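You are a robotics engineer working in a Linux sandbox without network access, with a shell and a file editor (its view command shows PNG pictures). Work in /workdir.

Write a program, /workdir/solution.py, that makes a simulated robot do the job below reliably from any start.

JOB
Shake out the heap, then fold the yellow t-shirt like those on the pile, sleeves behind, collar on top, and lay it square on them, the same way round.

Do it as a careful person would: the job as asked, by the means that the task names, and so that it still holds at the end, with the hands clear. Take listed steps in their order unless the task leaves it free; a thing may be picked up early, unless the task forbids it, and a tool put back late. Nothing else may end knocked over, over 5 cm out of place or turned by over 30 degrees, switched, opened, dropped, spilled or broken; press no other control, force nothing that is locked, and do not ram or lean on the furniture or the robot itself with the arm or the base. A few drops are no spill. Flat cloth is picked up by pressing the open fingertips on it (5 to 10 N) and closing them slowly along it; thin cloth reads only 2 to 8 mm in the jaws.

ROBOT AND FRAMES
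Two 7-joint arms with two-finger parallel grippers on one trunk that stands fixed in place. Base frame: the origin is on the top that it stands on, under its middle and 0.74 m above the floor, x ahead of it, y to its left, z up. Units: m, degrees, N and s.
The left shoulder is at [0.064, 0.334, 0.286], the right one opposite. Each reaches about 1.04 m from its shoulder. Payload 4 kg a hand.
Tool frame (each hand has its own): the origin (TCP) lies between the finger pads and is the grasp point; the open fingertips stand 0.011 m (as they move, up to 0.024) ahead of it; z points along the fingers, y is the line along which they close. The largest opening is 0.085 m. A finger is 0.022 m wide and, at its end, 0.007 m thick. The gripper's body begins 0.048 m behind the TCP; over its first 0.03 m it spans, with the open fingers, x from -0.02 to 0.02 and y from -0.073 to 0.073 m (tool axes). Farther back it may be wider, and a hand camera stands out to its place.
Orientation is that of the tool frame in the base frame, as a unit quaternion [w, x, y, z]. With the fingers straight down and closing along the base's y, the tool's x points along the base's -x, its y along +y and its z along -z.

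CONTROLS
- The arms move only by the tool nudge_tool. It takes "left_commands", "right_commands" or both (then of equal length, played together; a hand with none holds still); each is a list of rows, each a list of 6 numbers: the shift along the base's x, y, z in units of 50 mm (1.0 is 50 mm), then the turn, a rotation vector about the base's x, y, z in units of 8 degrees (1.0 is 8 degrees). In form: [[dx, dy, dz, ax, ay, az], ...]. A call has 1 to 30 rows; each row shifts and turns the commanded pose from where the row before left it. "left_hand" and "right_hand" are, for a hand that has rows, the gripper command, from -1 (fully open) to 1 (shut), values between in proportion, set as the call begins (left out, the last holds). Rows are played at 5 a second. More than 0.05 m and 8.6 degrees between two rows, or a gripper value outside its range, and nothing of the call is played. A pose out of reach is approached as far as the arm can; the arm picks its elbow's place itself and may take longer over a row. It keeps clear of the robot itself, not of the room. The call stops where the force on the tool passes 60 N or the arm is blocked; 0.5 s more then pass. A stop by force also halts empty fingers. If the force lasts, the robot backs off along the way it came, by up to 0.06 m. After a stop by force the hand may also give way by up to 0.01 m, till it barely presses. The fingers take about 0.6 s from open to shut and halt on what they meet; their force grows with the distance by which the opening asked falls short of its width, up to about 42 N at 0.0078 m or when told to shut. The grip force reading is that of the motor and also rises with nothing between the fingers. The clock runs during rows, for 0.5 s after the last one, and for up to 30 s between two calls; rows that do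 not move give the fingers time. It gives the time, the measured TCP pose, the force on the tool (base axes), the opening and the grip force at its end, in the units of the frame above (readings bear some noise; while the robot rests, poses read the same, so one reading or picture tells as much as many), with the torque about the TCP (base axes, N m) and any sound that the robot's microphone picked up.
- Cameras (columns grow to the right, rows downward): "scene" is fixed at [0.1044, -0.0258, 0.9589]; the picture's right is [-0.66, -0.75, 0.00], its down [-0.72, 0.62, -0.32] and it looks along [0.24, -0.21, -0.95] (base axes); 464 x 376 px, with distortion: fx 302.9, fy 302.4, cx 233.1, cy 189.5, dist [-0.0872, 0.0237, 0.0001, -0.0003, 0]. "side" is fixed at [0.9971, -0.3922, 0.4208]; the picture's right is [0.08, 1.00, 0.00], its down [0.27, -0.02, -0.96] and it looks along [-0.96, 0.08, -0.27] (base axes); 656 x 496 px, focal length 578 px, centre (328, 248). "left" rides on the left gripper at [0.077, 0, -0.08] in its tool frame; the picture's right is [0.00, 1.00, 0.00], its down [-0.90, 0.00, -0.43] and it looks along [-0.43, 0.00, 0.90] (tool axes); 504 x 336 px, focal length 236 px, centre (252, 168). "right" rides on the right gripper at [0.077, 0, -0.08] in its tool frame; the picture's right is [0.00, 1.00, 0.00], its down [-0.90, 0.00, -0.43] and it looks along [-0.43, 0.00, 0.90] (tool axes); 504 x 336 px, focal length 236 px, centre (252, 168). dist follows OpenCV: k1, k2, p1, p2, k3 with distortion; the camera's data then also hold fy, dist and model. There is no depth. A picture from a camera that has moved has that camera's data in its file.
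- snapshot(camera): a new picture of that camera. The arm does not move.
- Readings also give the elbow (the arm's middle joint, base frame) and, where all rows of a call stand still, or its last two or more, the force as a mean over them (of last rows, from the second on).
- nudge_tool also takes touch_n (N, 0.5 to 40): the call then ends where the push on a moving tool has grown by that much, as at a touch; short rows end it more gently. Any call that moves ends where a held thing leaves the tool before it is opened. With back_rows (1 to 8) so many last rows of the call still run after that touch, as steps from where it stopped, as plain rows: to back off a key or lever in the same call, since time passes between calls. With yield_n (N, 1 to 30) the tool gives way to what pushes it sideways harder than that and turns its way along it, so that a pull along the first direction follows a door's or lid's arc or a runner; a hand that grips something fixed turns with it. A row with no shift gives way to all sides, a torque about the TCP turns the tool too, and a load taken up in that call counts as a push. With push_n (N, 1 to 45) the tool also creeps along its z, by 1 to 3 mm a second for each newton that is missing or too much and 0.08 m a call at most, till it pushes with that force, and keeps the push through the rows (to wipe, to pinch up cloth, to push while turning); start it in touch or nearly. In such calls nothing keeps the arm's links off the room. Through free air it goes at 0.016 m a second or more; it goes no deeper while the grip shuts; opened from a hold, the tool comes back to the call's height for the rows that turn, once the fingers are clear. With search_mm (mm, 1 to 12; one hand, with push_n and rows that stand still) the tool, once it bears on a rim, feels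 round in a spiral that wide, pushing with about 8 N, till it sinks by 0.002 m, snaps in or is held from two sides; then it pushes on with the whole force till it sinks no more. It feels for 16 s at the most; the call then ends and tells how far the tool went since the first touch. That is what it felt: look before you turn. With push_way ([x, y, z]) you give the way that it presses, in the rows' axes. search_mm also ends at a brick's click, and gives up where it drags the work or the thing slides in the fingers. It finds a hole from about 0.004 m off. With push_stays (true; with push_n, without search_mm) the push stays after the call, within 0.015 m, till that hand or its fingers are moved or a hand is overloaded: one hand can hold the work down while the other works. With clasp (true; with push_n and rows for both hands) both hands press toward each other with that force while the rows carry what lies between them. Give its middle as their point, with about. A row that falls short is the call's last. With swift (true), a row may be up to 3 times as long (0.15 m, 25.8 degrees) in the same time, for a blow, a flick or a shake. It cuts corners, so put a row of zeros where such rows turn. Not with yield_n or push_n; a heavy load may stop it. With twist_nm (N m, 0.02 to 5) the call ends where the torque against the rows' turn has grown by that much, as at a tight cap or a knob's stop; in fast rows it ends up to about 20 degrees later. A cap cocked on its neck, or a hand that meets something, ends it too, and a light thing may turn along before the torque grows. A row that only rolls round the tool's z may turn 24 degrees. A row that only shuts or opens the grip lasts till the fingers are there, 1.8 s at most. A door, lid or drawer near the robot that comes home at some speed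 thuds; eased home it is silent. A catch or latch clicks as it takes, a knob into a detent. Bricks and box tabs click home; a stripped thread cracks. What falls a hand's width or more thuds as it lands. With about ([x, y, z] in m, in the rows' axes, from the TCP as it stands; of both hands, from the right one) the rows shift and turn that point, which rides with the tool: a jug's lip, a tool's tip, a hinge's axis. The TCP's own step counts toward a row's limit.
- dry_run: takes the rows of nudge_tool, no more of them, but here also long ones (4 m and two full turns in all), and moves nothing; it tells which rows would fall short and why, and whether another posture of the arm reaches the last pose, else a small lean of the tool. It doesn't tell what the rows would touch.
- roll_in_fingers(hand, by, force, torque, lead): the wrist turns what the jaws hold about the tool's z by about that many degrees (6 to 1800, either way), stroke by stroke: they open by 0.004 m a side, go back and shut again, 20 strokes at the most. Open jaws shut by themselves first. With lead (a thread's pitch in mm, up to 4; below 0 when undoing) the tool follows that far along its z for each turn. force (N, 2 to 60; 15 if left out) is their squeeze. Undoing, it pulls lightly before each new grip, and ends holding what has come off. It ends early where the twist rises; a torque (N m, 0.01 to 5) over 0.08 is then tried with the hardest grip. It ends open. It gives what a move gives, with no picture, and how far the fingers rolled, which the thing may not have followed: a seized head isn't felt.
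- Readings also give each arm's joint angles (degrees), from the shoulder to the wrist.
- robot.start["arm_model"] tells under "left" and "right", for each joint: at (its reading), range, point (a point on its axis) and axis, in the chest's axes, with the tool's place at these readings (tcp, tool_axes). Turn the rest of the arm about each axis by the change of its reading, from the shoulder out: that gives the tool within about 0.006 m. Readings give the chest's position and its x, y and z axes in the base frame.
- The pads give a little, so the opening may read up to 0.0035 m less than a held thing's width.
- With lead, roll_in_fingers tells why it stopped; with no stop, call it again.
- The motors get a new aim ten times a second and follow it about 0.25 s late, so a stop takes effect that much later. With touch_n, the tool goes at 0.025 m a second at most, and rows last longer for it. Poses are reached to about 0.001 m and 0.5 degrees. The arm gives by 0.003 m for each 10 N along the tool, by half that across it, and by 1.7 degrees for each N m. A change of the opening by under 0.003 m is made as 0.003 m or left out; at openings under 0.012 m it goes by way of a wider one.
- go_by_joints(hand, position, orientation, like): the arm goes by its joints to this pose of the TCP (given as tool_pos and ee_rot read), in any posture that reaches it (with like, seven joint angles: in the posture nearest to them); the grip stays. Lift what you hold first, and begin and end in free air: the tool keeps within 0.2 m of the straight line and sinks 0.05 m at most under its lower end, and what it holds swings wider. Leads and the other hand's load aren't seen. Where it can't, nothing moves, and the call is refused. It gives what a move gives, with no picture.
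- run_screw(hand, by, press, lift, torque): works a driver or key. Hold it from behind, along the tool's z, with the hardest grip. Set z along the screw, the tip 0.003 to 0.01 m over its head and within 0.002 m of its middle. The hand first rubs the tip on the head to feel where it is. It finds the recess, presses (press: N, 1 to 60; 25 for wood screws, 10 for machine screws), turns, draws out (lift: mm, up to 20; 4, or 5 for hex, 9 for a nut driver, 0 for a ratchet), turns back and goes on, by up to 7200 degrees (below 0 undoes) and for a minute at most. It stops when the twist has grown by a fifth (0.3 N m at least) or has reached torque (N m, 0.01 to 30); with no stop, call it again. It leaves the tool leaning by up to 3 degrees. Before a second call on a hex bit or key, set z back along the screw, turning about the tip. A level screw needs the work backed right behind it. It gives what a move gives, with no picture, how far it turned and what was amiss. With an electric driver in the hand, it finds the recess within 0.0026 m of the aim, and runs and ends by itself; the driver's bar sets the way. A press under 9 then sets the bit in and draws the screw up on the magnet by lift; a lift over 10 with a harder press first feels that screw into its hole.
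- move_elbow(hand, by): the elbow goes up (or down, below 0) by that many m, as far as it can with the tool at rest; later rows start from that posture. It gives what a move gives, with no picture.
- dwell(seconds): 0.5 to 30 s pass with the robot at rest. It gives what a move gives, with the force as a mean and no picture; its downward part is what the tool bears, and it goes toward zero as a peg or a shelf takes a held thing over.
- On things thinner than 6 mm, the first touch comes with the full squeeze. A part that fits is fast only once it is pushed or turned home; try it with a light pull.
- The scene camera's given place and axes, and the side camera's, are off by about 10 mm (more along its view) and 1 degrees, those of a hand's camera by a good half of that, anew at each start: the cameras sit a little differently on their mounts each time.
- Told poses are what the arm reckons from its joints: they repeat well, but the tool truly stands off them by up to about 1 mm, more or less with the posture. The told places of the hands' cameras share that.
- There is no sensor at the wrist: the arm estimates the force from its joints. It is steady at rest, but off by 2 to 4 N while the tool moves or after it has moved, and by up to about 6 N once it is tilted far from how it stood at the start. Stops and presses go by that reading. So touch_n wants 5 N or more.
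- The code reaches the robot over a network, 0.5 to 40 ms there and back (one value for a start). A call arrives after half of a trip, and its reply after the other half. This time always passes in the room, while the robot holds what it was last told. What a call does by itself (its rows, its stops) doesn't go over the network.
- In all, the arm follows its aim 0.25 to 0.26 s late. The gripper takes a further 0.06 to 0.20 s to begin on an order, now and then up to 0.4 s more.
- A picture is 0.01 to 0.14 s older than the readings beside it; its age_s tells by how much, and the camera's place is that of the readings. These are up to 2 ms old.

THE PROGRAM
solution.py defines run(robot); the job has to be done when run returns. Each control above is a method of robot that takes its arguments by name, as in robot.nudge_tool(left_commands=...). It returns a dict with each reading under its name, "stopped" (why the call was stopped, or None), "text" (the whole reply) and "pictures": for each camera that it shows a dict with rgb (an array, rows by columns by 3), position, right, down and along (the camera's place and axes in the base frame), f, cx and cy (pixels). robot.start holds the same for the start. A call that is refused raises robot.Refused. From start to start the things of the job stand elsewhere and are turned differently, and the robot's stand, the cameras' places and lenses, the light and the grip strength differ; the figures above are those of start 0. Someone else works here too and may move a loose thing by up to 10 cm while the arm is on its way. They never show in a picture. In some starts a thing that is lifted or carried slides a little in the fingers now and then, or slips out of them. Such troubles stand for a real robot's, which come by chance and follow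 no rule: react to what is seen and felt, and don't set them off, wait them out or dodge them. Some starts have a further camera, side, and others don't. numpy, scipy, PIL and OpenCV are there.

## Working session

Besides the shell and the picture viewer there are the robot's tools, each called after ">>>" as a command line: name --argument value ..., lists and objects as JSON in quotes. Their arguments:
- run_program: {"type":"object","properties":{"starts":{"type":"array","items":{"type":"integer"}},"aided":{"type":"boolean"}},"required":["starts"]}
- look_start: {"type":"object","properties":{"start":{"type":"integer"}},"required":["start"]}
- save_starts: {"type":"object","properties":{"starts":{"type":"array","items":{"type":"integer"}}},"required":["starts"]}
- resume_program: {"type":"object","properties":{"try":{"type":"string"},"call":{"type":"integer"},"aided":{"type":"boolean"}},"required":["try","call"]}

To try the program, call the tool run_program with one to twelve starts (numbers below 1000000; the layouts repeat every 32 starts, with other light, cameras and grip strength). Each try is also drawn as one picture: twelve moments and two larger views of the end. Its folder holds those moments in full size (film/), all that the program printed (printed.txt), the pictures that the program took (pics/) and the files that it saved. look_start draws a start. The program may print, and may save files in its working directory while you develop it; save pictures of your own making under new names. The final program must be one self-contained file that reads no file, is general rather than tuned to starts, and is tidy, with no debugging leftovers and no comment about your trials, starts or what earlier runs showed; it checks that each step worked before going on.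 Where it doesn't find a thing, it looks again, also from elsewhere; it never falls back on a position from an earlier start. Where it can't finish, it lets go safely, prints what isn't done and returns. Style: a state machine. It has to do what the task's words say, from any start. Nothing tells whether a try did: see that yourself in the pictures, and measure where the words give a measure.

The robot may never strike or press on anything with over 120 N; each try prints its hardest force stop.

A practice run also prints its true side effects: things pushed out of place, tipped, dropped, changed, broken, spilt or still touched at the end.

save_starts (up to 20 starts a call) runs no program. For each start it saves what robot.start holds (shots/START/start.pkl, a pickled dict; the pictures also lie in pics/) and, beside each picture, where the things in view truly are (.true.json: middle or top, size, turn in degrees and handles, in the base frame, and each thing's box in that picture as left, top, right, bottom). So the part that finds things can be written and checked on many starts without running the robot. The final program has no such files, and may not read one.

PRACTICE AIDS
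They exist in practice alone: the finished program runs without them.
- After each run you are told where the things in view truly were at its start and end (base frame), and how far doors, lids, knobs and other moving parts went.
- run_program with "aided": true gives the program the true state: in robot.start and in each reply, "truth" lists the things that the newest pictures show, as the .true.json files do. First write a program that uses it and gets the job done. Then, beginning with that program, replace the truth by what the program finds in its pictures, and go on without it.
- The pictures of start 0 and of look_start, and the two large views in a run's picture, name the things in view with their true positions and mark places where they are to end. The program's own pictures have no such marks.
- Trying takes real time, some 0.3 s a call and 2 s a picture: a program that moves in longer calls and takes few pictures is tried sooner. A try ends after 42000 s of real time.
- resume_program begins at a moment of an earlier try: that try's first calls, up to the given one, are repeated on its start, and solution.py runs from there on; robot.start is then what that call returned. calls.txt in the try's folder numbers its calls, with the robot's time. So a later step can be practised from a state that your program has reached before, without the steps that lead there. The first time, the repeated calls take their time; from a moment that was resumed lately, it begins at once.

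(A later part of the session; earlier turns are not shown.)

```bash
cd /workdir; sed -n 800,1330p dev/final.py
```

```text
    def survey(self):
        self.step_back()
        if self.visits[State.FOLD_HALF] and not self.fault():
            return State.INSPECT
        self.see_shirt(0.05 if self.heaped else 0.015)
        if self.pile is None:
            self.see_pile()
        return State.PICK_UP

    def pick_up(self):
        arms = self.arms
        arms.move({"right": [level("right", 0.52, -0.33, 0.3)]})
        points = self.look_from_above()
        if self.heaped:
            self.heaped = False
            arms.move({"left": [pose(*points.mean(axis=0), z, -90) for z in (0.15, 0.05)]}, step=0.05)
            arms.grip(["left"], 0)
        else:
            self.pinch_anywhere(points)
        arms.expect_hold("left")
        self.visits.clear()
        arms.move({"left": [at_height(arms.pose("left"), 0.3), level("left", HANG_X, 0, 0.58)]})
        return self.shake_out("left", 0.3)

    def look_from_above(self):
        """The shirt's points as the left hand sees them from above, wherever it lies by then."""
        points = self.shirt.points
        for _ in range(3):
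            middle = points.mean(axis=0)
            self.arms.move({"left": [pose(*middle, 0.26, -90)]})
            points = Shirt(self.arms.look("left"), 0.06 if self.heaped else 0.035).points
            if len(points) < 1200:
                raise Setback("the shirt is no longer where it was seen")
            if np.linalg.norm(points.mean(axis=0) - middle) < 0.03:
                break
        return points

    def pinch_anywhere(self, points):
        """Pinch the shirt with the left hand near a far corner of it, however high it lies there. Where its
        farthest point is on the hem, the corner on the other side is a sleeve."""
        handy = points[(points[:, 0] > 0.18) & (points[:, 0] < TABLE_FRONT - 0.02) & (points[:, 1] > -0.3)
                       & (np.linalg.norm(points - SHOULDER["left"][:2], axis=1) > 0.2)]
        if len(handy) == 0:
            handy = points
        middle = handy.mean(axis=0)
        end = handy[np.argmax(handy @ unit(45 if handy[np.argmax(handy[:, 0]), 1] < middle[1] else -45))]
        outward = heading_of(end - middle)
        inset = min(0.035 * self.visits[State.PICK_UP], np.linalg.norm(end - middle))
        # On the pile it is taken in the middle, where it is too thick for the jaws to catch the shirt below.
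        place = pinch_pose("left", middle if self.pile.gap(end) < 0.03 else end - inset * unit(outward), outward)
        self.arms.hover({"left": place}, 0.05, height=0.1)
        self.arms.touch("left", raised(place, -0.005))
        self.arms.grip(["left"], 0, push_n=7)

    def shake_out(self, hand, drop):
        """Shake the shirt that hangs about so far from one hand, and go on hand over hand."""
        self.holder, self.grabs, self.drop = hand, 0, drop
        self.arms.shake([hand], 0.13, times=3)
        return State.REGRASP

    def regrasp(self):
        arms, holder, seeker = self.arms, self.holder, OTHER[self.holder]
        if self.visits[State.REGRASP] > 10:
            self.put_down()
            return State.SURVEY
        tail = self.find_tail()
        length = arms.pose(holder)[2] - tail[2]
        grab = level(seeker, *tail, lean=100)
        grab[:3] += 0.026 * finger_axis(grab)
        before = grab + pose(0, 0.1 * SIGN[seeker], -0.03)
        arms.move({seeker: [before, raised(grab, -0.03), raised(grab, 0.026)]}, step=0.05)
        arms.grip([seeker], 0)
        if not arms.holds(seeker):
            arms.move({seeker: [before]}, {seeker: OPEN})
            arms.shake([holder], 0.1)
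            return State.REGRASP
        self.holder, self.grabs, self.drop = seeker, self.grabs + 1, 0.5
        # The hands part and come to one height, so that the cloth hangs free between them.
        apart = min(length, 0.5) / 4
        middle = (arms.pose(holder)[2] + tail[2]) / 2
        paths = {holder: [level(holder, HANG_X, apart * SIGN[holder], middle + apart)],
                 seeker: [level(seeker, HANG_X, apart * SIGN[seeker], middle - apart)]}
        if self.grabs >= 2 and length > 0.485 or self.grabs >= 3 and length > 0.44:
            self.visits[State.TAKE_TIPS] = 0
            self.span = min(length - 0.01, 0.49)
            self.spread(paths, {hand: -90 * SIGN[hand] for hand in HANDS})
            return State.LAY_OUT
        for hand in HANDS:
            paths[hand].append(level(hand, HANG_X, 1.2 * apart * SIGN[hand], 0.6))
        arms.move(paths)
        arms.expect_hold(seeker)
        arms.move({holder: [arms.pose(holder), arms.pose(holder) + pose(0, 0.07 * SIGN[holder], -0.03)],
                   seeker: [arms.pose(seeker), raised(arms.pose(seeker), 0.08)]}, {holder: OPEN})
        return State.REGRASP

    def find_tail(self):
        """Hang the shirt up and find its lowest point from three views of the free hand."""
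        arms, holder, seeker = self.arms, self.holder, OTHER[self.holder]
        top, eye = self.drop + 0.29, 0.28

        def view(x=0.0, z=0.0):
            return level(seeker, HANG_X + x, 0.17 * SIGN[seeker], eye + z, lean=98)

        for _ in range(5):
            arms.move({holder: [level(holder, HANG_X, 0, top)], seeker: [view()]}, {seeker: OPEN})
            arms.expect_hold(holder)
            picture = arms.look(seeker)
            end = lowest_pixel(picture)
            if end is None:
                eye, top = min(eye + 0.07, 0.4), max(top - 0.05, 0.52)
            elif end[1] < 45:
                eye += 0.05
            elif end[1] > 175:
                eye, top = max(eye - 0.04, 0.2), min(top + 0.04, 0.85)
            else:
                pictures = [self.look_when_still(seeker, end)]
                for x, z in ((0.07, 0.015), (-0.07, -0.015)):
                    arms.move({seeker: [view(x, z)]}, step=0.075)
                    pictures.append(arms.look(seeker))
                if all(lowest_pixel(picture) is not None for picture in pictures):
                    return lowest_tail(hanging_surface(pictures))
        raise Setback("the lowest point of the hanging shirt was not found")

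    def look_when_still(self, hand, end):
        """A picture of the hanging shirt once its end has stopped swinging."""
        for _ in range(5):
            self.arms.wait(0.6)
            picture = self.arms.look(hand)
            before, end = end, lowest_pixel(picture)
            if end is None or np.linalg.norm(end - before) < 2.5:
                break
        return picture

    # ---- spreading

    def over_front(self, x, z, lean, yaws):
        """Poses of both hands that hold the shirt spread across the table."""
        right = min(-0.15 - self.span / 2, -0.345) if self.span < 0.47 else -0.345
        return {hand: pose(x, right + self.span * (hand == "left"), z, yaws[hand], lean, -20 * SIGN[hand])
                for hand in HANDS}

    def spread(self, paths, yaws):
        """Go on from some paths to hold the shirt just taut, above the table's front."""
        ends = self.over_front(0.54, 0.47, 20, yaws)
        self.arms.move({hand: paths[hand] + [ends[hand]] for hand in HANDS})
        self.arms.expect_hold(*HANDS)
        self.ease_span(6)

    def ease_span(self, limit):
        """Hold the shirt less wide from now on if it pulls harder than a limit."""
        tension = self.arms.tension()
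        if tension > limit:
            self.span -= min((tension - limit / 2) / CLOTH_STIFFNESS, 0.03)

    def lay_out(self):
        arms = self.arms
        yaws = {hand: arms.pose(hand)[3] for hand in HANDS}
        arms.shake(HANDS, 0.11, times=3)
        # Held by its sleeves it is drawn farther, for the whole hem to come onto the table.
        last = (0.16, 0.06, -30) if self.visits[State.TAKE_TIPS] else (0.215, 0.06, -22)
        way = [self.over_front(*point, yaws) for point in
               [(0.63, 0.41, 25), (0.62, 0.27, 15), (0.5, 0.17, 5), (0.36, 0.11, -5), last]]
        way[-1]["right"][2] = 0.03
        arms.move({hand: [places[hand] for places in way] for hand in HANDS}, step=0.07)
        arms.expect_hold(*HANDS)
        line = Frame((arms.pose("left")[:2] + arms.pose("right")[:2]) / 2, 0)
        arms.grip(["right"], 0.03)
        arms.move({"right": [arms.pose("right") + shift for shift in (pose(0.02, -0.03, 0.05), pose(0.05, 0, 0.15))]
                   + [self.TABLE_VIEW]}, {"right": OPEN})
        arms.unwind(["right"])
        shirt = self.see_shirt()
        outlines = {hand: diagonal_outline(hand) for hand in HANDS}
        fits = {hand: shirt.fit(outlines[hand], line) for hand in HANDS}
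        tip = min(HANDS, key=lambda hand: fits[hand][0])
        (misfit, frame), hem = fits[tip], shirt.bare_hem()
        if hem and (self.visits[State.TAKE_TIPS] or misfit > 0.008):
            self.face_up = self.face_up and not shirt.shows_print(self.pile, 0.035)
            self.target_hem(hem)
            return State.TAKE_HEM
        if misfit > 0.011:
            if self.visits[State.LAY_OUT] > 1:
                self.release_left()     # hand over hand, the same grips may come round again: begin with another
            raise Setback("the laid shirt shows no known outline")
        self.face_up = shirt.shows_print(self.pile)
        self.targets = {OTHER[tip]: (frame.xy(outlines[tip][3]), frame.heading - 28 * SIGN[tip])}
        if tip == "right":
            self.targets["right"] = (frame.xy(outlines[tip][-1] + (0.02, 0.03)), frame.heading - 90)
        return State.TAKE_TIPS

    def target_hem(self, hem):
        """Aim at the corners of a hem whose frame points away from the shirt."""
        self.targets = {hand: (hem.xy((HEM[0] * sign, 0)), hem.heading + 45 * sign) for hand, sign in SIGN.items()}

    def release_left(self):
        if self.arms.holds("left"):
            self.arms.grip(["left"], 0.03)

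    def take_corners(self, place_for, via, slack=None):
        """Pinch the target corners, after a second look at each from just above it."""
        def places():
            return {hand: place_for(hand, self.on_table(point - 0.013 * unit(outward)), outward)
                    for hand, (point, outward) in self.targets.items()}

        self.aim(dict.fromkeys(self.targets, self.shirt), 0.07)
        self.arms.hover(places(), 0.038, via, height=0.08)
        self.aim({hand: Shirt(self.arms.look(hand), 0.005) for hand in self.targets}, 0.035)
        self.arms.pinch(places(), slack)

    def aim(self, shirts, radius):
        for hand, (point, outward) in self.targets.items():
            corner = shirts[hand].corner(point, outward, radius)
            if corner is None:
                raise Setback("a corner is not where it should be")
            self.targets[hand] = corner, outward

    @staticmethod
    def on_table(point):
        return np.array([min(point[0], TABLE_FRONT - 0.018), max(point[1], TABLE_RIGHT + 0.018)])

    def take_tips(self):
        arms = self.arms
        if self.visits[State.TAKE_TIPS] > 3:
            raise Setback("taking the sleeve tips does not bare the hem")
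        if "left" in self.targets:
            self.release_left()
        self.take_corners(pinch_pose, {hand: [self.clear_of_table(hand)] for hand in self.targets})
        arms.expect_hold(*HANDS)
        here = {hand: arms.pose(hand) for hand in HANDS}
        self.span = np.clip(np.linalg.norm(here["left"][:2] - here["right"][:2]), 0.4, 0.46)
        self.spread({hand: [raised(here[hand], 0.12)] for hand in HANDS}, {hand: here[hand][3] for hand in HANDS})
        return State.LAY_OUT

    def take_hem(self):
        arms = self.arms
        self.release_left()
        across = self.targets["left"][0] - self.targets["right"][0]
        hem = Frame((0, 0), nearest_angle(heading_of(across) - 90, 0))
        self.take_corners(lambda hand, point, _: pose(*point, 0, hem.heading - 45 * SIGN[hand]),
                          {hand: [self.clear_of_table(hand)] for hand in HANDS},
                          {hand: -0.012 * SIGN[hand] * hem.axes[0] for hand in HANDS})
        arms.expect_hold(*HANDS)
        left, right = arms.pose("left")[:2], arms.pose("right")[:2]
        if not 0.25 < np.linalg.norm(left - right) < 0.34:
            raise Setback("the corners taken are not those of the hem")
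        hem, self.span = Frame((left + right) / 2, hem.heading), 2 * HEM[0] - 0.044
        up = self.by_hem(hem, [(-0.02, 0.18, 70, 10, 0)])
        aloft = self.by_hem(self.workplace().shifted(0, 0.39), [(0, 0.5, 90, 35, 0)])
        if abs(hem.heading) > 45:
            turning = self.by_hem(Frame((0.42, -0.08), hem.heading / 2), [(0, 0.42, 90, 15, 0)])
            up = {hand: up[hand] + turning[hand] for hand in HANDS}
        arms.move({hand: up[hand] + aloft[hand] for hand in HANDS}, step=0.08)
        arms.shake(HANDS, 0.07)
        self.ease_span(4)
        return State.TURN_OVER if self.face_up else State.DRAPE

    def by_hem(self, frame, way):
        """Paths of the hands that hold the hem: rows of v, z, inward yaw, lean and extra width."""
        return {hand: [frame.pose(SIGN[hand] * (self.span / 2 + wider), v, z, -yaw * SIGN[hand], 0, lean)
                       for v, z, yaw, lean, wider in way] for hand in HANDS}

    def turn_over(self):
        arms = self.arms
        frame = Frame((0.36, -0.11), 75)
        turning = self.by_hem(Frame((0.43, -0.02), 40), [(0, 0.48, 90, 30, 0)])
        laying = self.by_hem(frame, [(0.25, 0.4, 85, 35, 0), (0.26, 0.29, 85, 20, 0), (0.18, 0.14, 95, 0, 0),
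                                     (0.09, 0.06, 105, -15, 0), (0.035, 0.02, 110, -25, -0.003)])
        arms.move({hand: turning[hand] + laying[hand] for hand in HANDS}, step=0.07)
        arms.expect_hold(*HANDS)
        arms.let_go(self.by_hem(frame, [(0.025, 0.024, 110, -27, 0.008), (0, 0.02, 110, -27, 0.024),
                                        (0, 0.1, 110, -27, 0.024)]))
        self.step_back()
        self.see_shirt()
        self.target_hem(frame.shifted(0, 0, 180))
        self.face_up = False
        return State.TAKE_HEM

    def drape(self):
        arms, frame = self.arms, self.workplace()
        arms.move(self.by_hem(frame, [(0.52, 0.48, 90, 35, 0), (0.51, 0.28, 90, 15, 0), (0.38, 0.16, 100, 0, 0),
                                      (0.2, 0.08, 120, -15, 0), (0.1, 0.045, 135, -25, 0),
                                      (0.035, 0.018, 135, -33, -0.003)]), step=0.07)
        arms.expect_hold(*HANDS)
        arms.let_go(self.by_hem(frame, [(0.025, 0.024, 135, -33, 0.008), (0.007, 0.02, 135, -36, 0.022),
                                        (0.01, 0.045, 135, -36, 0.019), (0.05, 0.12, 135, -33, 0.01)]))
        self.step_back()
        self.see_pile()
        shirt = self.see_shirt()
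        body = shirt.body_frame(frame.heading)
        widths = [np.ptp(shirt.span(body, v)) for v in np.arange(0.04, 0.25, 0.03)]
        if min(widths) < 0.32 or max(widths) > 0.38:
            raise Setback("the shirt does not lie flat")
        cuffs = {hand: self.cuff(body, SIGN[hand]) for hand in HANDS}
        self.face_up = shirt.shows_print(self.pile)
        if not self.face_up and min(u for u, _ in cuffs.values()) > 0.205:
            return State.FOLD_LEFT
        self.targets = {hand: (body.xy((u * SIGN[hand], v)), body.heading + 75 * SIGN[hand])
                        for hand, (u, v) in cuffs.items()}
        return State.TAKE_TIPS

    # ---- folding

    def cuff(self, body, sign):
        """How far out (u) a sleeve reaches, at the place (v) where it is best pinched."""
        uv = body.uv(self.shirt.points[self.shirt.points[:, 0] < TABLE_FRONT + 0.01]) * [sign, 1]
        uv = uv[uv[:, 1] > ARMPIT[1]]
        if len(uv) == 0:
            raise Setback("the shirt is shorter than it should be")
        v = uv[np.argmax(uv @ [0.97, 0.24]), 1] - 0.022
        return (self.shirt.span(body, v) * sign).max(), v

    def fold_left(self):
        self.fold_side(1)
        return State.FOLD_RIGHT

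    def fold_right(self):
        self.fold_side(-1)
        return State.DRAW_IN

    def fold_side(self, sign):
        """Fold one side in: the left hand takes its hem corner and the right hand its cuff."""
        arms, shirt = self.arms, self.shirt
        body = shirt.body_frame(self.workplace().heading)
        stations = np.arange(0.04, 0.25, 0.01)
        half_width = np.polyfit(stations, [np.ptp(shirt.span(body, v)) / 2 for v in stations], 1)
        strip = self.pile.size[0]
        flap = HEM[0] - strip / 2
        holds = {"left": ((shirt.span(body, 0.035) * sign).max(), 0.028), "right": self.cuff(body, sign)}
        # Leans along the shirt, at the start and at the end, that keep the two arms apart.
        leans = {"left": (-15, -15), "right": (0, 0)} if sign > 0 else {"left": (-27, -12), "right": (0, -12)}
        starts, folds, strokes = {}, {}, {}
        for hand, (edge, v) in holds.items():
            half = np.polyval(half_width, v)
            # The second flap makes up for half of what the first one left too wide or too narrow.
            crease = half - (flap if sign > 0 else (flap + 2 * half - strip) / 2)
            start = edge - 0.004
            while self.pile.gap(body.xy((sign * start, v))) < 0.028 and start > half + 0.01:
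                start -= 0.005
            while np.linalg.norm(body.xy((sign * (start + 0.025), v)) - SHOULDER["right"][:2]) < BASE_CLEARANCE:
                start, v = start - 0.002, v + 0.004
            end = 2 * crease - start + 0.011
            arch = min(0.04, 0.02 + 0.15 * (start - end))
            way = [(start, 0, 0), (start - 0.008, 0.7 * arch, 0), (start - 0.03, arch, 7), (end + 0.02, arch, 35),
                   (end, 0.018, 35), (end - 0.012, 0.026, 35), (end - 0.03, 0.032, 35), (end - 0.03, 0.12, 35)]
            path = [body.pose(sign * u, v, z, 0, sign * lean, np.interp(lean, (0, 35), leans[hand]))
                    for u, z, lean in way]
            starts[hand], folds[hand], strokes[hand] = path[0], path[1:5], path[5:]
        arms.hover(starts, 0.036, {"left": [body.pose(0.2, 0.1, 0.22, 0, 0, -15)],
                                   "right": [body.pose(0.15 * sign, 0.37, 0.3)]})
        arms.pinch(starts)
        arms.expect_hold(*HANDS)
        arms.move(folds, step=0.04, turn=8)
        arms.let_go(strokes)
        self.step_back()
        shirt = self.see_shirt()
        body = shirt.body_frame(body.heading)
        reach = max((shirt.span(body, v) * sign).max() for v in np.arange(0.02, 0.39, 0.02))
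        if reach > (strip if sign < 0 else strip + flap) / 2 + 0.025:
            raise Setback("the side has not stayed folded in")

    def draw_in(self):
        """Slide the strip toward the robot, so that its shoulders come in from over the table's edge."""
        arms, body = self.arms, self.shirt.body_frame(self.workplace().heading)
        drag = np.clip(body.xy((0, NECK[1]))[0] + 0.026 - TABLE_FRONT, 0.02, 0.1)
        way = [leaned_into_reach("right", body.pose(0, 0.065 + v, z, -90), body.heading + 90)
               for v, z in ((drag, 0), (drag - 0.01, 0.014), (0, 0.014), (-0.005, 0.1))]
        arms.hover({"right": way[0]}, 0.03)
        arms.pinch({"right": way[0]})
        arms.expect_hold("right")
        arms.move({"right": way[1:3]}, step=0.025, turn=8)
        arms.let_go({"right": way[3:]})
        return State.TAKE_SHOULDERS

    # ---- stacking

    def by_shoulders(self, frame, way):
        """Paths of the hands that hold the shoulders: rows of v, z and the tilt of the cloth, which lies
        face down at 0 and face up at 180. The jaws keep in line with the slope of the shoulders."""
        def place(hand, v, z, tilt):
            sign, (flat, upright) = SIGN[hand], unit(tilt)
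            turn, lean_u = sign * SHOULDER_SLOPE[hand] * np.array([flat, -upright])
            if tilt == 0:
                lean_u, lean_v = -9 * unit(turn)[::-1]
            elif hand == "left":
                lean_v = np.interp(z, (0.25, 0.45), (-4, 28))
            else:
                lean_v, lean_u = -4, max(lean_u, -16 * flat)
            along = (v, z) + sign * self.slant * unit(tilt)
            return leaned_into_reach(hand, frame.pose(sign * SHOULDER_U, *along, 90 + turn, lean_u, lean_v),
                                     frame.heading + 90 * (hand == "right"))

        return {hand: [place(hand, *row) for row in way] for hand in HANDS}

    def carry(self, frame, way, step=0.045):
        """Lead the strip by its shoulders."""
        self.arms.move(self.by_shoulders(frame, way), step=step, turn=8)
        self.arms.expect_hold(*HANDS)

    def take_shoulders(self):
        arms = self.arms
        self.step_back(self.STRIP_VIEW)
        self.see_pile()
        strip = self.see_shirt()
        shoulders, self.slant = shoulder_line(strip.points, strip.body_frame(self.workplace().heading))
        # The far fingers come down on the table just beyond the shoulders, and sweep up every layer.
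        overhang = max(shoulders.xy((sign * SHOULDER_U, sign * self.slant))[0] for sign in SIGN.values()) \
            + 0.014 - TABLE_FRONT
        if overhang > 0.006 and self.visits[State.DRAW_IN] < 3:
            return State.DRAW_IN
        grip = shoulders.shifted(0, -0.026 - max(overhang, 0))
        starts = {hand: path[0] for hand, path in self.by_shoulders(grip, [(0, 0.002, 0)]).items()}
        arms.hover(starts, 0.05, self.by_shoulders(grip, [(0, 0.22, 30)]))
        arms.pinch(starts)
        arms.move(self.by_shoulders(grip, [(-0.01, 0.06, 35)]), turn=8)
        if min(map(arms.opening, HANDS)) < ALL_LAYERS and self.visits[State.TAKE_SHOULDERS] < 4:
            arms.move(self.by_shoulders(grip, [(0.005, 0.015, 5)]), turn=8)
            arms.let_go(self.by_shoulders(grip, [(0.03, 0.02, 5), (0.04, 0.1, 5)]), 0.034)
            return State.TAKE_SHOULDERS
        self.carry(grip, [(-0.05, 0.15, 60), (-0.11, 0.3, 80), (-0.14, 0.42, 90), (-0.14, CARRY_HEIGHT, 90)])
        self.slant += PLUMB_SLANT
        self.landing, self.visits[State.LAND] = HEM_ON_PILE + 0.035, 0
        return State.LAND

    def land(self):
        """Set the hem of the hanging strip down on the pile and pay out its lower half; see how that lies."""
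        arms, frame = self.arms, self.pile.frame.shifted(0, self.landing)
        last_try = self.visits[State.LAND] >= 4
        self.carry(frame, [(0, CARRY_HEIGHT, 90)])
        arms.raise_elbows(["right"])
        arms.wait(1)
        moved = self.pile.moved(arms.look("right"))
        if moved and not last_try:
            self.pile = moved
            return State.LAND
        way = [(v, PILE_TOP + HANGING - v, 90) for v in (-0.012, 0.05, 0.2)]
        self.carry(frame, way, step=0.03)
        aside, ahead, width = self.hem_on_pile()
        if last_try or abs(aside) < 0.012 and abs(ahead) < 0.018 and -0.05 < width - self.pile.size[0] < 0.025:
            return State.FOLD_HALF
        self.carry(frame, [way[1], way[0], (0, CARRY_HEIGHT, 90)], step=0.03)
        # A strip that hangs askew is swung straight by holding one shoulder higher.
        self.slant -= np.clip(aside, -0.04, 0.04) * SHOULDER_U / HANGING
        self.landing -= np.clip(ahead, -0.04, 0.04)
        return State.LAND

    def hem_on_pile(self):
        """How far the laid hem lies to the left of its place on the pile and beyond it, and how wide it lies."""
        uv = self.pile.frame.uv(Shirt(self.arms.look("right"), PILE_TOP + 0.006).points)
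        uv = uv[np.abs(uv[:, 0]) < 0.16]
        hem = np.percentile(uv[:, 1], 1)
        sides = np.percentile(uv[uv[:, 1] < hem + 0.05, 0], [0.5, 99.5])
        return sides.mean(), hem - HEM_ON_PILE, np.ptp(sides)

    def fold_half(self):
        """Bring the shoulders back over the lower half, to the pile's collar end."""
        start, end = self.landing + 0.2, 0.047 - self.pile.size[1] / 2
        self.arms.raise_elbows(HANDS)
        self.carry(self.pile.frame, [(start + part * (end - start), PILE_TOP + 0.025 + 0.2 * (1 - part) ** 0.85,
                                      90 + 80 * part) for part in (0.25, 0.5, 0.75, 1)], step=0.035)
        room = np.linalg.norm(self.pile.frame.xy((SHOULDER_U, end)) - SHOULDER["left"][:2]) - BASE_CLEARANCE
        past = end - np.clip(room - 0.022, 0.02, 0.06)
        way = [(v, PILE_TOP + z, 170) for v, z in ((end - 0.02, 0.023), (past, 0.021), (past, 0.11), (0.02, 0.2))]
        self.arms.let_go(self.by_shoulders(self.pile.frame, way), 0.034)
        return State.INSPECT

    def inspect(self):
        self.step_back()
        fault = self.fault()
        if fault:
            raise (Setback if self.arms.time < TIME_LIMIT - ROUND_TIME else GiveUp)(fault)
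        if not self.pile.collar_near:
            raise GiveUp("the arms can only lay it with its collar toward the robot, and the pile lies otherwise")
        return State.DONE

    def fault(self):
        """What the left hand sees amiss with the shirt on the pile, if anything."""
        shirt = Shirt(self.arms.look("left"), PILE_TOP + 0.008)
        if shirt.area < 0.02:
            return "the shirt is not on the pile"
        if not shirt.shows_print():
            return "the front with the collar is not on top"
        low, high = np.percentile(self.pile.frame.uv(shirt.points), [0.2, 99.8], axis=0)
        if np.abs([low + self.pile.size / 2, high - self.pile.size / 2, high - low - self.pile.size]).max() > 0.025:
            return "its edges are off those of the pile"
        if shirt.area < 0.83 * np.prod(high - low):
            return "it is not square"
        return None

    # ---- setbacks

    def recover(self):
        arms = self.arms
        arms.wait(1)
        arms.raise_elbows(HANDS)
        if not any(map(arms.holds, HANDS)):
            # Cloth that has caught on a finger is held once the hand is shut.
            arms.move({hand: [self.clear_of_table(hand)] for hand in HANDS})
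            arms.grip(HANDS, 0)
        holding = [hand for hand in HANDS if arms.holds(hand)]
        if not holding:
            return State.SURVEY
        holder = self.holder if self.holder in holding else holding[0]
        free = OTHER[holder]
        if free in holding:
            arms.grip([free], 0.03)
        arms.move({hand: [self.clear_of_table(hand)] for hand in HANDS}, {free: OPEN})
        arms.move({holder: [level(holder, HANG_X, 0.1 * SIGN[holder], 0.6, lean=60), level(holder, HANG_X, 0, 0.7)],
                   free: [level(free, 0.5, 0.3 * SIGN[free], 0.35, lean=60)]})
        arms.raise_elbows(HANDS)
        return self.shake_out(holder, 0.48)

    def put_down(self):
        """Lower whatever is held onto the table, let go of it and lift the hands clear."""
        arms = self.arms
        try:
            holding = [hand for hand in HANDS if arms.holds(hand)]
            if holding:
                sides = {hand: 0.12 if len(holding) == 2 else 0 if hand in holding else 0.3 for hand in HANDS}
                arms.move({hand: [self.clear_of_table(hand)] + [pose(0.38, -0.13 + sides[hand] * SIGN[hand], z)
                                                                for z in (0.45, 0.1 if hand in holding else 0.3)]
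                           for hand in HANDS})
            arms.grip(HANDS, OPEN)
            self.step_back()
        except Setback as setback:
            print(f"While letting go: {setback}.")


def run(robot):
    Job(robot).run()
```

```bash
cd /workdir; ls runs | tail -20; cat dev/jl.py; cat dev/build.sh; cat dev/tail.py | head -120; cat dev/mkres.py; cat dev/kin.py | head -80
```

```text
025_start116
025_start117
025_start121
025_start122
025_start123
025_start124
025_start125
025_start126
025_start127
m
m1
m17a
m17b
m18a
m18b
m2
m3
m4
m5
t1
"""jl.py hand STATES run... : joints and elbow per call"""
import sys,re
h,states=sys.argv[1],tuple(sys.argv[2].split(','))
for run in sys.argv[3:]:
    print(run); head=None
    for l in open(f'/workdir/runs/{run}/log.txt'):
        m=re.match(r'(\d+) (\w+) (nudge|elbow|joints|dwell) (\d+)',l)
        if m: head=m; continue
        if l.startswith(f'      {h} ') and head and head[2].startswith(states):
            g=re.findall(r'\[[^\]]*\]',l); s=' '.join((g[0],g[1],g[3],g[4])).replace(',','')
            if s!=globals().get('last'): print('  ',head[1],head[2][:6],head[3][:3],s)
            last=s
#!/bin/sh
# build.sh cfg out
cd /workdir; cat dev/final.py dev/tail.py dev/cfg_$1.py > $2


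# ======================================================== debug tail (not part of the deliverable)
import os, pickle, time as _time, traceback
_LOG = open('log.txt', 'w')
_PK = open('log.pk', 'wb')
def say(*a): print(*a, file=_LOG, flush=True)
class Halt(Exception): pass
class Spy:
    def __init__(s, robot):
        s.r = robot; s.start = robot.start; s.Refused = robot.Refused; s.n = 0; s.t0 = _time.time(); s.log = []; s.job = None; s.last = robot.start; s.cams = list(robot.start['pictures']) or ['side', 'scene']
    def note(s, name, r, k):
        s.n += 1; s.last = r; a = Arms(s); a.readings = r
        extra = ' '.join(f'{x}={k[x]:.2g}' for x in k if x.endswith(('_hand', '_n')))
        rows = max([len(k[x]) for x in k if x.endswith('commands')] or [0])
        say(s.n, s.job.state.name, name, rows, extra, 't', r.get('time'), 'real %.0f' % (_time.time() - s.t0), 'stop', r.get('stopped'))
        for h in HANDS:
            p = a.pose(h); say('     ', h[0], np.round(p[:3], 3).tolist(), np.round(p[3:]).astype(int).tolist(), r.get(h + '_opening'), r.get(h + '_ft_force'), [round(v) for v in r.get(h + '_joint angles')], 'e', np.round(r[h + '_elbow'], 2).tolist())
        for l in r['text'].split('\n'):
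            if l and not l.startswith(('time', 'left', 'right', 'chest')): say('      #', l)
        return r
    def nudge_tool(s, **k):
        r = s.note('nudge', s.r.nudge_tool(**k), k)
        w = WATCH(s.job.state, k)
        for c in (['side' if 'side' in s.cams else 'scene'] if w is True else w or []): s.snapshot(c, 'w')
        return r
    def dwell(s, **k): return s.note('dwell', s.r.dwell(**k), k)
    def go_by_joints(s, **k):
        try: return s.note('joints', s.r.go_by_joints(**k), k)
        except s.Refused as e: s.n += 1; say(s.n, 'REFUSED', e); raise
    def move_elbow(s, **k): return s.note('elbow', s.r.move_elbow(**k), k)
    def snapshot(s, camera, tag=''):
        r = s.r.snapshot(camera=camera); s.n += 1; r = dict(r); truth = r.pop('truth', None)
        say(s.n, 'snap', camera, tag, 'idx', len(s.log))
        for t in truth or []:
            if 'yellow t' in t['name']: say('      truth', t['own_corners'], t['neck'], t['lies_open'], t['top_z'])
            if 'blue t' in t['name'] and camera == 'left': say('      pile', t['centre'], t['yaw'] - 90)
        pickle.dump((s.job.state.name + tag, camera, dict(remounted(r['pictures'][camera], s.job.arms.mounts[camera]) if camera in HANDS else r['pictures'][camera], rgb=cv2.imencode('.png' if camera in HANDS else '.jpg', r['pictures'][camera]['rgb'])[1]), truth, {k: v for k, v in s.last.items() if k not in ('pictures', 'text')}), _PK); _PK.flush(); s.log.append(0)
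        return r
def _traced(owner, name, show):
    f = owner[name] if isinstance(owner, dict) else getattr(owner, name)
    def g(*a, **k):
        r = f(*a, **k); w = show(r, *a)
        if not (isinstance(w, str) and w == 'ok'): say('   >', name, w)
        return r
    if isinstance(owner, dict): owner[name] = g
    else: setattr(owner, name, g)
_fr = lambda f: '%s %.1f' % (np.round(f.origin, 3).tolist(), f.heading)
_traced(globals(), 'mounting_error', lambda r, *a: None if r is None else (np.round(r[:3] * 1000, 1), np.round(np.degrees(r[3:]), 2)))
_traced(globals(), 'lowest_tail', lambda r, *a: r.round(3))
_traced(globals(), 'rectangle', lambda r, *a: (_fr(r[0]), r[1].round(3)))
_traced(Shirt, 'fit', lambda r, *a: (round(r[0], 4), _fr(r[1]), 'print', len(a[0].bluish)))
_traced(Shirt, 'corner', lambda r, *a: (None if r is None else r.round(3), 'near', np.round(a[1], 3), round(a[2])))
def _prof(sh, f):
    uv = f.uv(sh.points); out = []
    for v in np.arange(0.02, 0.48, 0.05):
        u = uv[np.abs(uv[:, 1] - v) < 0.003, 0]
        if len(u): out.append((int(u.min() * 1000), int(u.max() * 1000)))
    return out
_traced(Shirt, 'body_frame', lambda r, *a: (_fr(r), _prof(a[0], r), 'print', len(a[0].bluish)))
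_traced(globals(), 'shoulder_line', lambda r, *a: (_fr(r[0]), round(r[1], 4)))
_traced(globals(), 'end_of', lambda r, *a: (round(a[2], 3), round(r, 4)))
_traced(Shirt, 'bare_hem', lambda r, *a: r and _fr(r))
_traced(globals(), 'lowest_pixel', lambda r, *a: None if r is None else r.round(1))
_traced(Job, 'hem_on_pile', lambda r, *a: (np.round(r, 3), 'slant', round(a[0].slant, 4)))
_traced(Pile, 'moved', lambda r, *a: r and _fr(r.frame))
_traced(Job, 'cuff', lambda r, *a: np.round(r, 3))
_traced(Arms, '_misses', lambda r, *a: 'ok' if r[-1] < 0.006 else 'SHORT %.3f at %d of %d' % (r[-1], np.argmin(r), len(r) - 1))
class SpiedJob(Job):
    def step(s):
        say('STATE', s.state.name, 't', s.arms.time, 'face_up', s.face_up, 'span', s.span, 'grabs', s.grabs)
        if os.environ.get('STORE'): s.arms.robot.r.job = {k: (v.name if k == 'state' else (v.frame.origin, v.frame.heading, v.size) if k == 'pile' and v else v) for k, v in s.__dict__.items() if k not in ('arms', 'shirt', 'visits')}; s.arms.robot.r.store(os.environ['STORE'] + '_' + s.state.name)
        s.seen = getattr(s, 'seen', []) + [s.state.name]
        if HALT(s) or s.state.name == os.environ.get('HALT'): raise Halt()
        super().step()
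_print = print
def print(*a, **k):
    if 'file' not in k: say('PRINT', *a)
    _print(*a, **k)
def run(robot):
    spy = Spy(robot); job = spy.job = SpiedJob(spy)
    if os.environ.get('RESUME'):
        d = dict(robot.job); d['state'] = State[d['state'].replace('FOLD_HALF', 'DRAW_IN')]; d['pile'] = d['pile'] and Pile(Frame(*d['pile'][:2]), d['pile'][2]); d['seen'] = []; job.__dict__.update(d)
        job.shirt = Shirt(job.arms.look('right'))
    try:
        SETUP(job)
        job.run()
    except Halt: print('halted at', job.state.name)
    except Exception: print(traceback.format_exc())
    for c in spy.cams:
        if c in ('side', 'scene'): spy.snapshot(c, 'end')
"""mkres.py RUN STATE [extra python] -> solution.py that resumes at STATE with that run's mounts"""
import sys,re,subprocess
run,state=sys.argv[1:3]; extra=sys.argv[3] if len(sys.argv)>3 else ''
M=[[float(x) for x in re.findall(r'-?\d+\.?\d*',l)] for l in open(f'/workdir/runs/{run}/log.txt') if 'mounting_error' in l][:2]
open('/workdir/dev/cfg_res.py','w').write(f'''
def WATCH(state, k): return _CAMS + ['left', 'right']
def HALT(job): return job.state.name == 'RECOVER'
def SETUP(job):
    global _CAMS
    _CAMS = {"['scene', 'side']" if 'snap side' in open(f'/workdir/runs/{run}/log.txt').read() else "['scene']"}
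    job.arms.robot.cams = _CAMS
    for h, m in zip(HANDS, {M}): job.arms.mounts[h] = np.r_[np.array(m[:3]) / 1000, np.radians(m[3:])]
    job.heaped = False; job.state = State.{state}
    job.see_pile(); job.see_shirt()
    {extra}
''')
subprocess.run('sh /workdir/dev/build.sh res solution.py',shell=True)
import pickle, numpy as np
from scipy.spatial.transform import Rotation as Rot
AM=pickle.load(open('/workdir/shots/0/start.pkl','rb'))['arm_model']
CH=np.array([0,0,0.2859])
R0 = Rot.from_quat([1, 0, 0, 0])
def orient(yaw, tx, ty):
    return Rot.from_rotvec([ty, -tx, 0], degrees=True) * Rot.from_euler("z", yaw, degrees=True) * R0
def rodr(a,t):
    K=np.array([[0,-a[2],a[1]],[a[2],0,-a[0]],[-a[1],a[0],0]])
    return np.eye(3)+np.sin(t)*K+(1-np.cos(t))*K@K
class Arm:
    def __init__(s,h):
        m=AM[h]; s.q0=np.radians(m['at']); s.lim=np.radians(m['range']); s.pt=np.array(m['point'])+CH
        s.ax=np.array(m['axis']); s.ax/=np.linalg.norm(s.ax,axis=1)[:,None]
        s.tcp=np.array(m['tcp'])+CH; s.R=Rot.from_matrix(np.array(m['tool_axes']).T).as_matrix()
    def fk(s,q):
        R=np.eye(3); t=np.zeros(3); P=[];A=[]
        for i in range(7):
            P.append(R@s.pt[i]+t); A.append(R@s.ax[i])
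            r=rodr(s.ax[i],q[i]-s.q0[i]); t=t+R@(s.pt[i]-r@s.pt[i]); R=R@r
        return R@s.tcp+t,R@s.R,np.array(P),np.array(A)
    def step(s,q,p,R,ref=None,k=0.0,w=None,iters=4,damp=1e-4):
        for _ in range(iters):
            x,Q,P,A=s.fk(q)
            e=np.r_[p-x,0.3*Rot.from_matrix(R@Q.T).as_rotvec()]
            J=np.r_[np.cross(A,x-P).T,0.3*A.T]
            W=np.ones(7) if w is None else np.array(w,float)
            for _ in range(3):
                Jp=(W[:,None]*J.T)@np.linalg.inv((J*W)@J.T+damp*np.eye(6))
                dq=Jp@e
                if ref is not None: dq+=(np.eye(7)-Jp@J)@(k*(ref-q)*(W>0))
                bad=((q+dq<s.lim[:,0])|(q+dq>s.lim[:,1]))&(W>0)&((q<=s.lim[:,0]+1e-6)|(q>=s.lim[:,1]-1e-6))
                if not bad.any(): break
                W=W*~bad
            dq*=min(1,0.3/max(1e-9,np.abs(dq).max()))
            q=np.clip(q+dq,s.lim[:,0],s.lim[:,1])
        return q
ARMS={h:Arm(h) for h in('left','right')}
```

```bash
cd /workdir; python3 dev/jl.py l FOLD_RIGHT,DRAW_IN 025_start124 | head -40; python3 dev/jl.py l FOLD_RIGHT 025_start125 025_start116 | head -40; grep -n "PRINT" runs/025_start124/log.txt | head
```

```text
025_start124
   96 FOLD_R nud [0.14 -0.251 0.07] [0 -27 0] [75 56 14 63 -38 77 -52] [0.16 -0.01 0.52]
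   97 FOLD_R nud [0.14 -0.252 0.008] [0 -27 0] [75 62 14 64 -40 72 -48] [0.16 -0.03 0.48]
   98 FOLD_R nud [0.139 -0.252 0.005] [0 -27 0] [75 62 14 65 -40 72 -48] [0.16 -0.03 0.48]
   99 FOLD_R nud [0.139 -0.252 0.006] [0 -27 0] [75 62 14 65 -40 72 -48] [0.16 -0.03 0.48]
   100 FOLD_R nud [0.14 -0.144 0.015] [0 -12 -35] [22 68 -64 130 -49 -33 2] [0.42 0.2 0.45]
   101 FOLD_R nud [0.14 -0.144 0.015] [0 -12 -35] [21 68 -64 130 -50 -33 3] [0.42 0.2 0.45]
   102 FOLD_R nud [0.139 -0.114 0.12] [1 -12 -35] [16 41 -64 132 -75 -12 14] [0.32 0.26 0.61]
   103 FOLD_R nud [0.3 0.249 0.336] [0 11 0] [-48 44 -136 110 -139 -102 92] [0.24 0.56 0.59]
   104 FOLD_R elb [0.3 0.249 0.336] [0 11 0] [-131 17 -160 111 -168 -76 149] [-0.03 0.41 0.69]
   105 FOLD_R joi [0.3 0.249 0.336] [0 11 0] [47 -18 14 112 -169 -76 145] [-0.02 0.43 0.69]
025_start125
   96 FOLD_R nud [0.145 -0.255 0.071] [1 -27 0] [63 58 -12 61 -16 72 -65] [0.23 0.02 0.51]
   97 FOLD_R nud [0.143 -0.254 0.008] [1 -27 0] [63 62 -12 63 -16 66 -62] [0.24 0.0 0.48]
   98 FOLD_R nud [0.14 -0.255 0.006] [1 -27 0] [63 63 -12 63 -16 65 -62] [0.23 -0.0 0.48]
   99 FOLD_R nud [0.14 -0.254 0.007] [1 -27 0] [63 63 -12 63 -16 65 -62] [0.23 -0.0 0.48]
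   100 FOLD_R nud [0.141 -0.138 0.014] [2 -11 -36] [30 56 -46 132 -17 -23 -37] [0.36 0.16 0.53]
   101 FOLD_R nud [0.141 -0.139 0.014] [1 -11 -36] [30 56 -46 132 -17 -23 -37] [0.36 0.16 0.53]
   102 FOLD_R nud [0.141 -0.108 0.119] [1 -11 -35] [21 34 -53 133 -23 -2 -41] [0.28 0.25 0.64]
   103 FOLD_R nud [0.371 0.286 0.336] [0 11 0] [-34 -9 -35 104 -6 73 0] [-0.0 0.3 0.7]
   104 FOLD_R joi [0.371 0.286 0.336] [0 11 0] [0 -8 -8 105 0 72 -8] [0.0 0.34 0.7]
025_start116
   92 FOLD_R nud [0.147 -0.249 0.071] [2 -27 -1] [62 57 -13 63 -16 70 -65] [0.23 0.02 0.52]
   93 FOLD_R nud [0.146 -0.251 0.007] [2 -27 -1] [62 62 -13 64 -16 64 -63] [0.24 0.0 0.48]
   94 FOLD_R nud [0.143 -0.251 0.005] [2 -27 -1] [62 62 -12 65 -16 64 -63] [0.24 0.0 0.48]
   95 FOLD_R nud [0.142 -0.251 0.006] [2 -27 -1] [62 62 -13 65 -16 64 -63] [0.24 0.0 0.48]
   96 FOLD_R nud [0.143 -0.141 0.014] [2 -11 -35] [96 52 47 133 -116 64 39] [0.03 -0.0 0.54]
   97 FOLD_R nud [0.143 -0.141 0.015] [2 -11 -35] [96 52 47 133 -116 64 39] [0.03 -0.0 0.54]
   98 FOLD_R nud [0.142 -0.112 0.12] [2 -11 -35] [102 31 56 135 -95 53 25] [0.02 0.11 0.64]
   99 FOLD_R nud [0.155 -0.112 0.148] [2 -11 -36] [102 26 58 132 -87 51 18] [0.03 0.14 0.66]
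   100 FOLD_R nud [0.3 0.35 0.337] [0 11 0] [80 -37 38 113 30 89 -46] [0.02 0.58 0.62]
   101 FOLD_R elb [0.3 0.349 0.337] [0 11 0] [22 -21 16 113 7 76 -7] [-0.07 0.39 0.68]
364:PRINT TAKE_SHOULDERS: a hand did not get where it was sent.
460:PRINT REGRASP: a hand did not get where it was sent.
485:PRINT RECOVER: a hand did not get where it was sent.
504:PRINT RECOVER: a hand did not get where it was sent.
523:PRINT RECOVER: a hand did not get where it was sent.
542:PRINT RECOVER: a hand did not get where it was sent.
561:PRINT RECOVER: a hand did not get where it was sent.
580:PRINT RECOVER: a hand did not get where it was sent.
599:PRINT RECOVER: a hand did not get where it was sent.
618:PRINT RECOVER: a hand did not get where it was sent.
```

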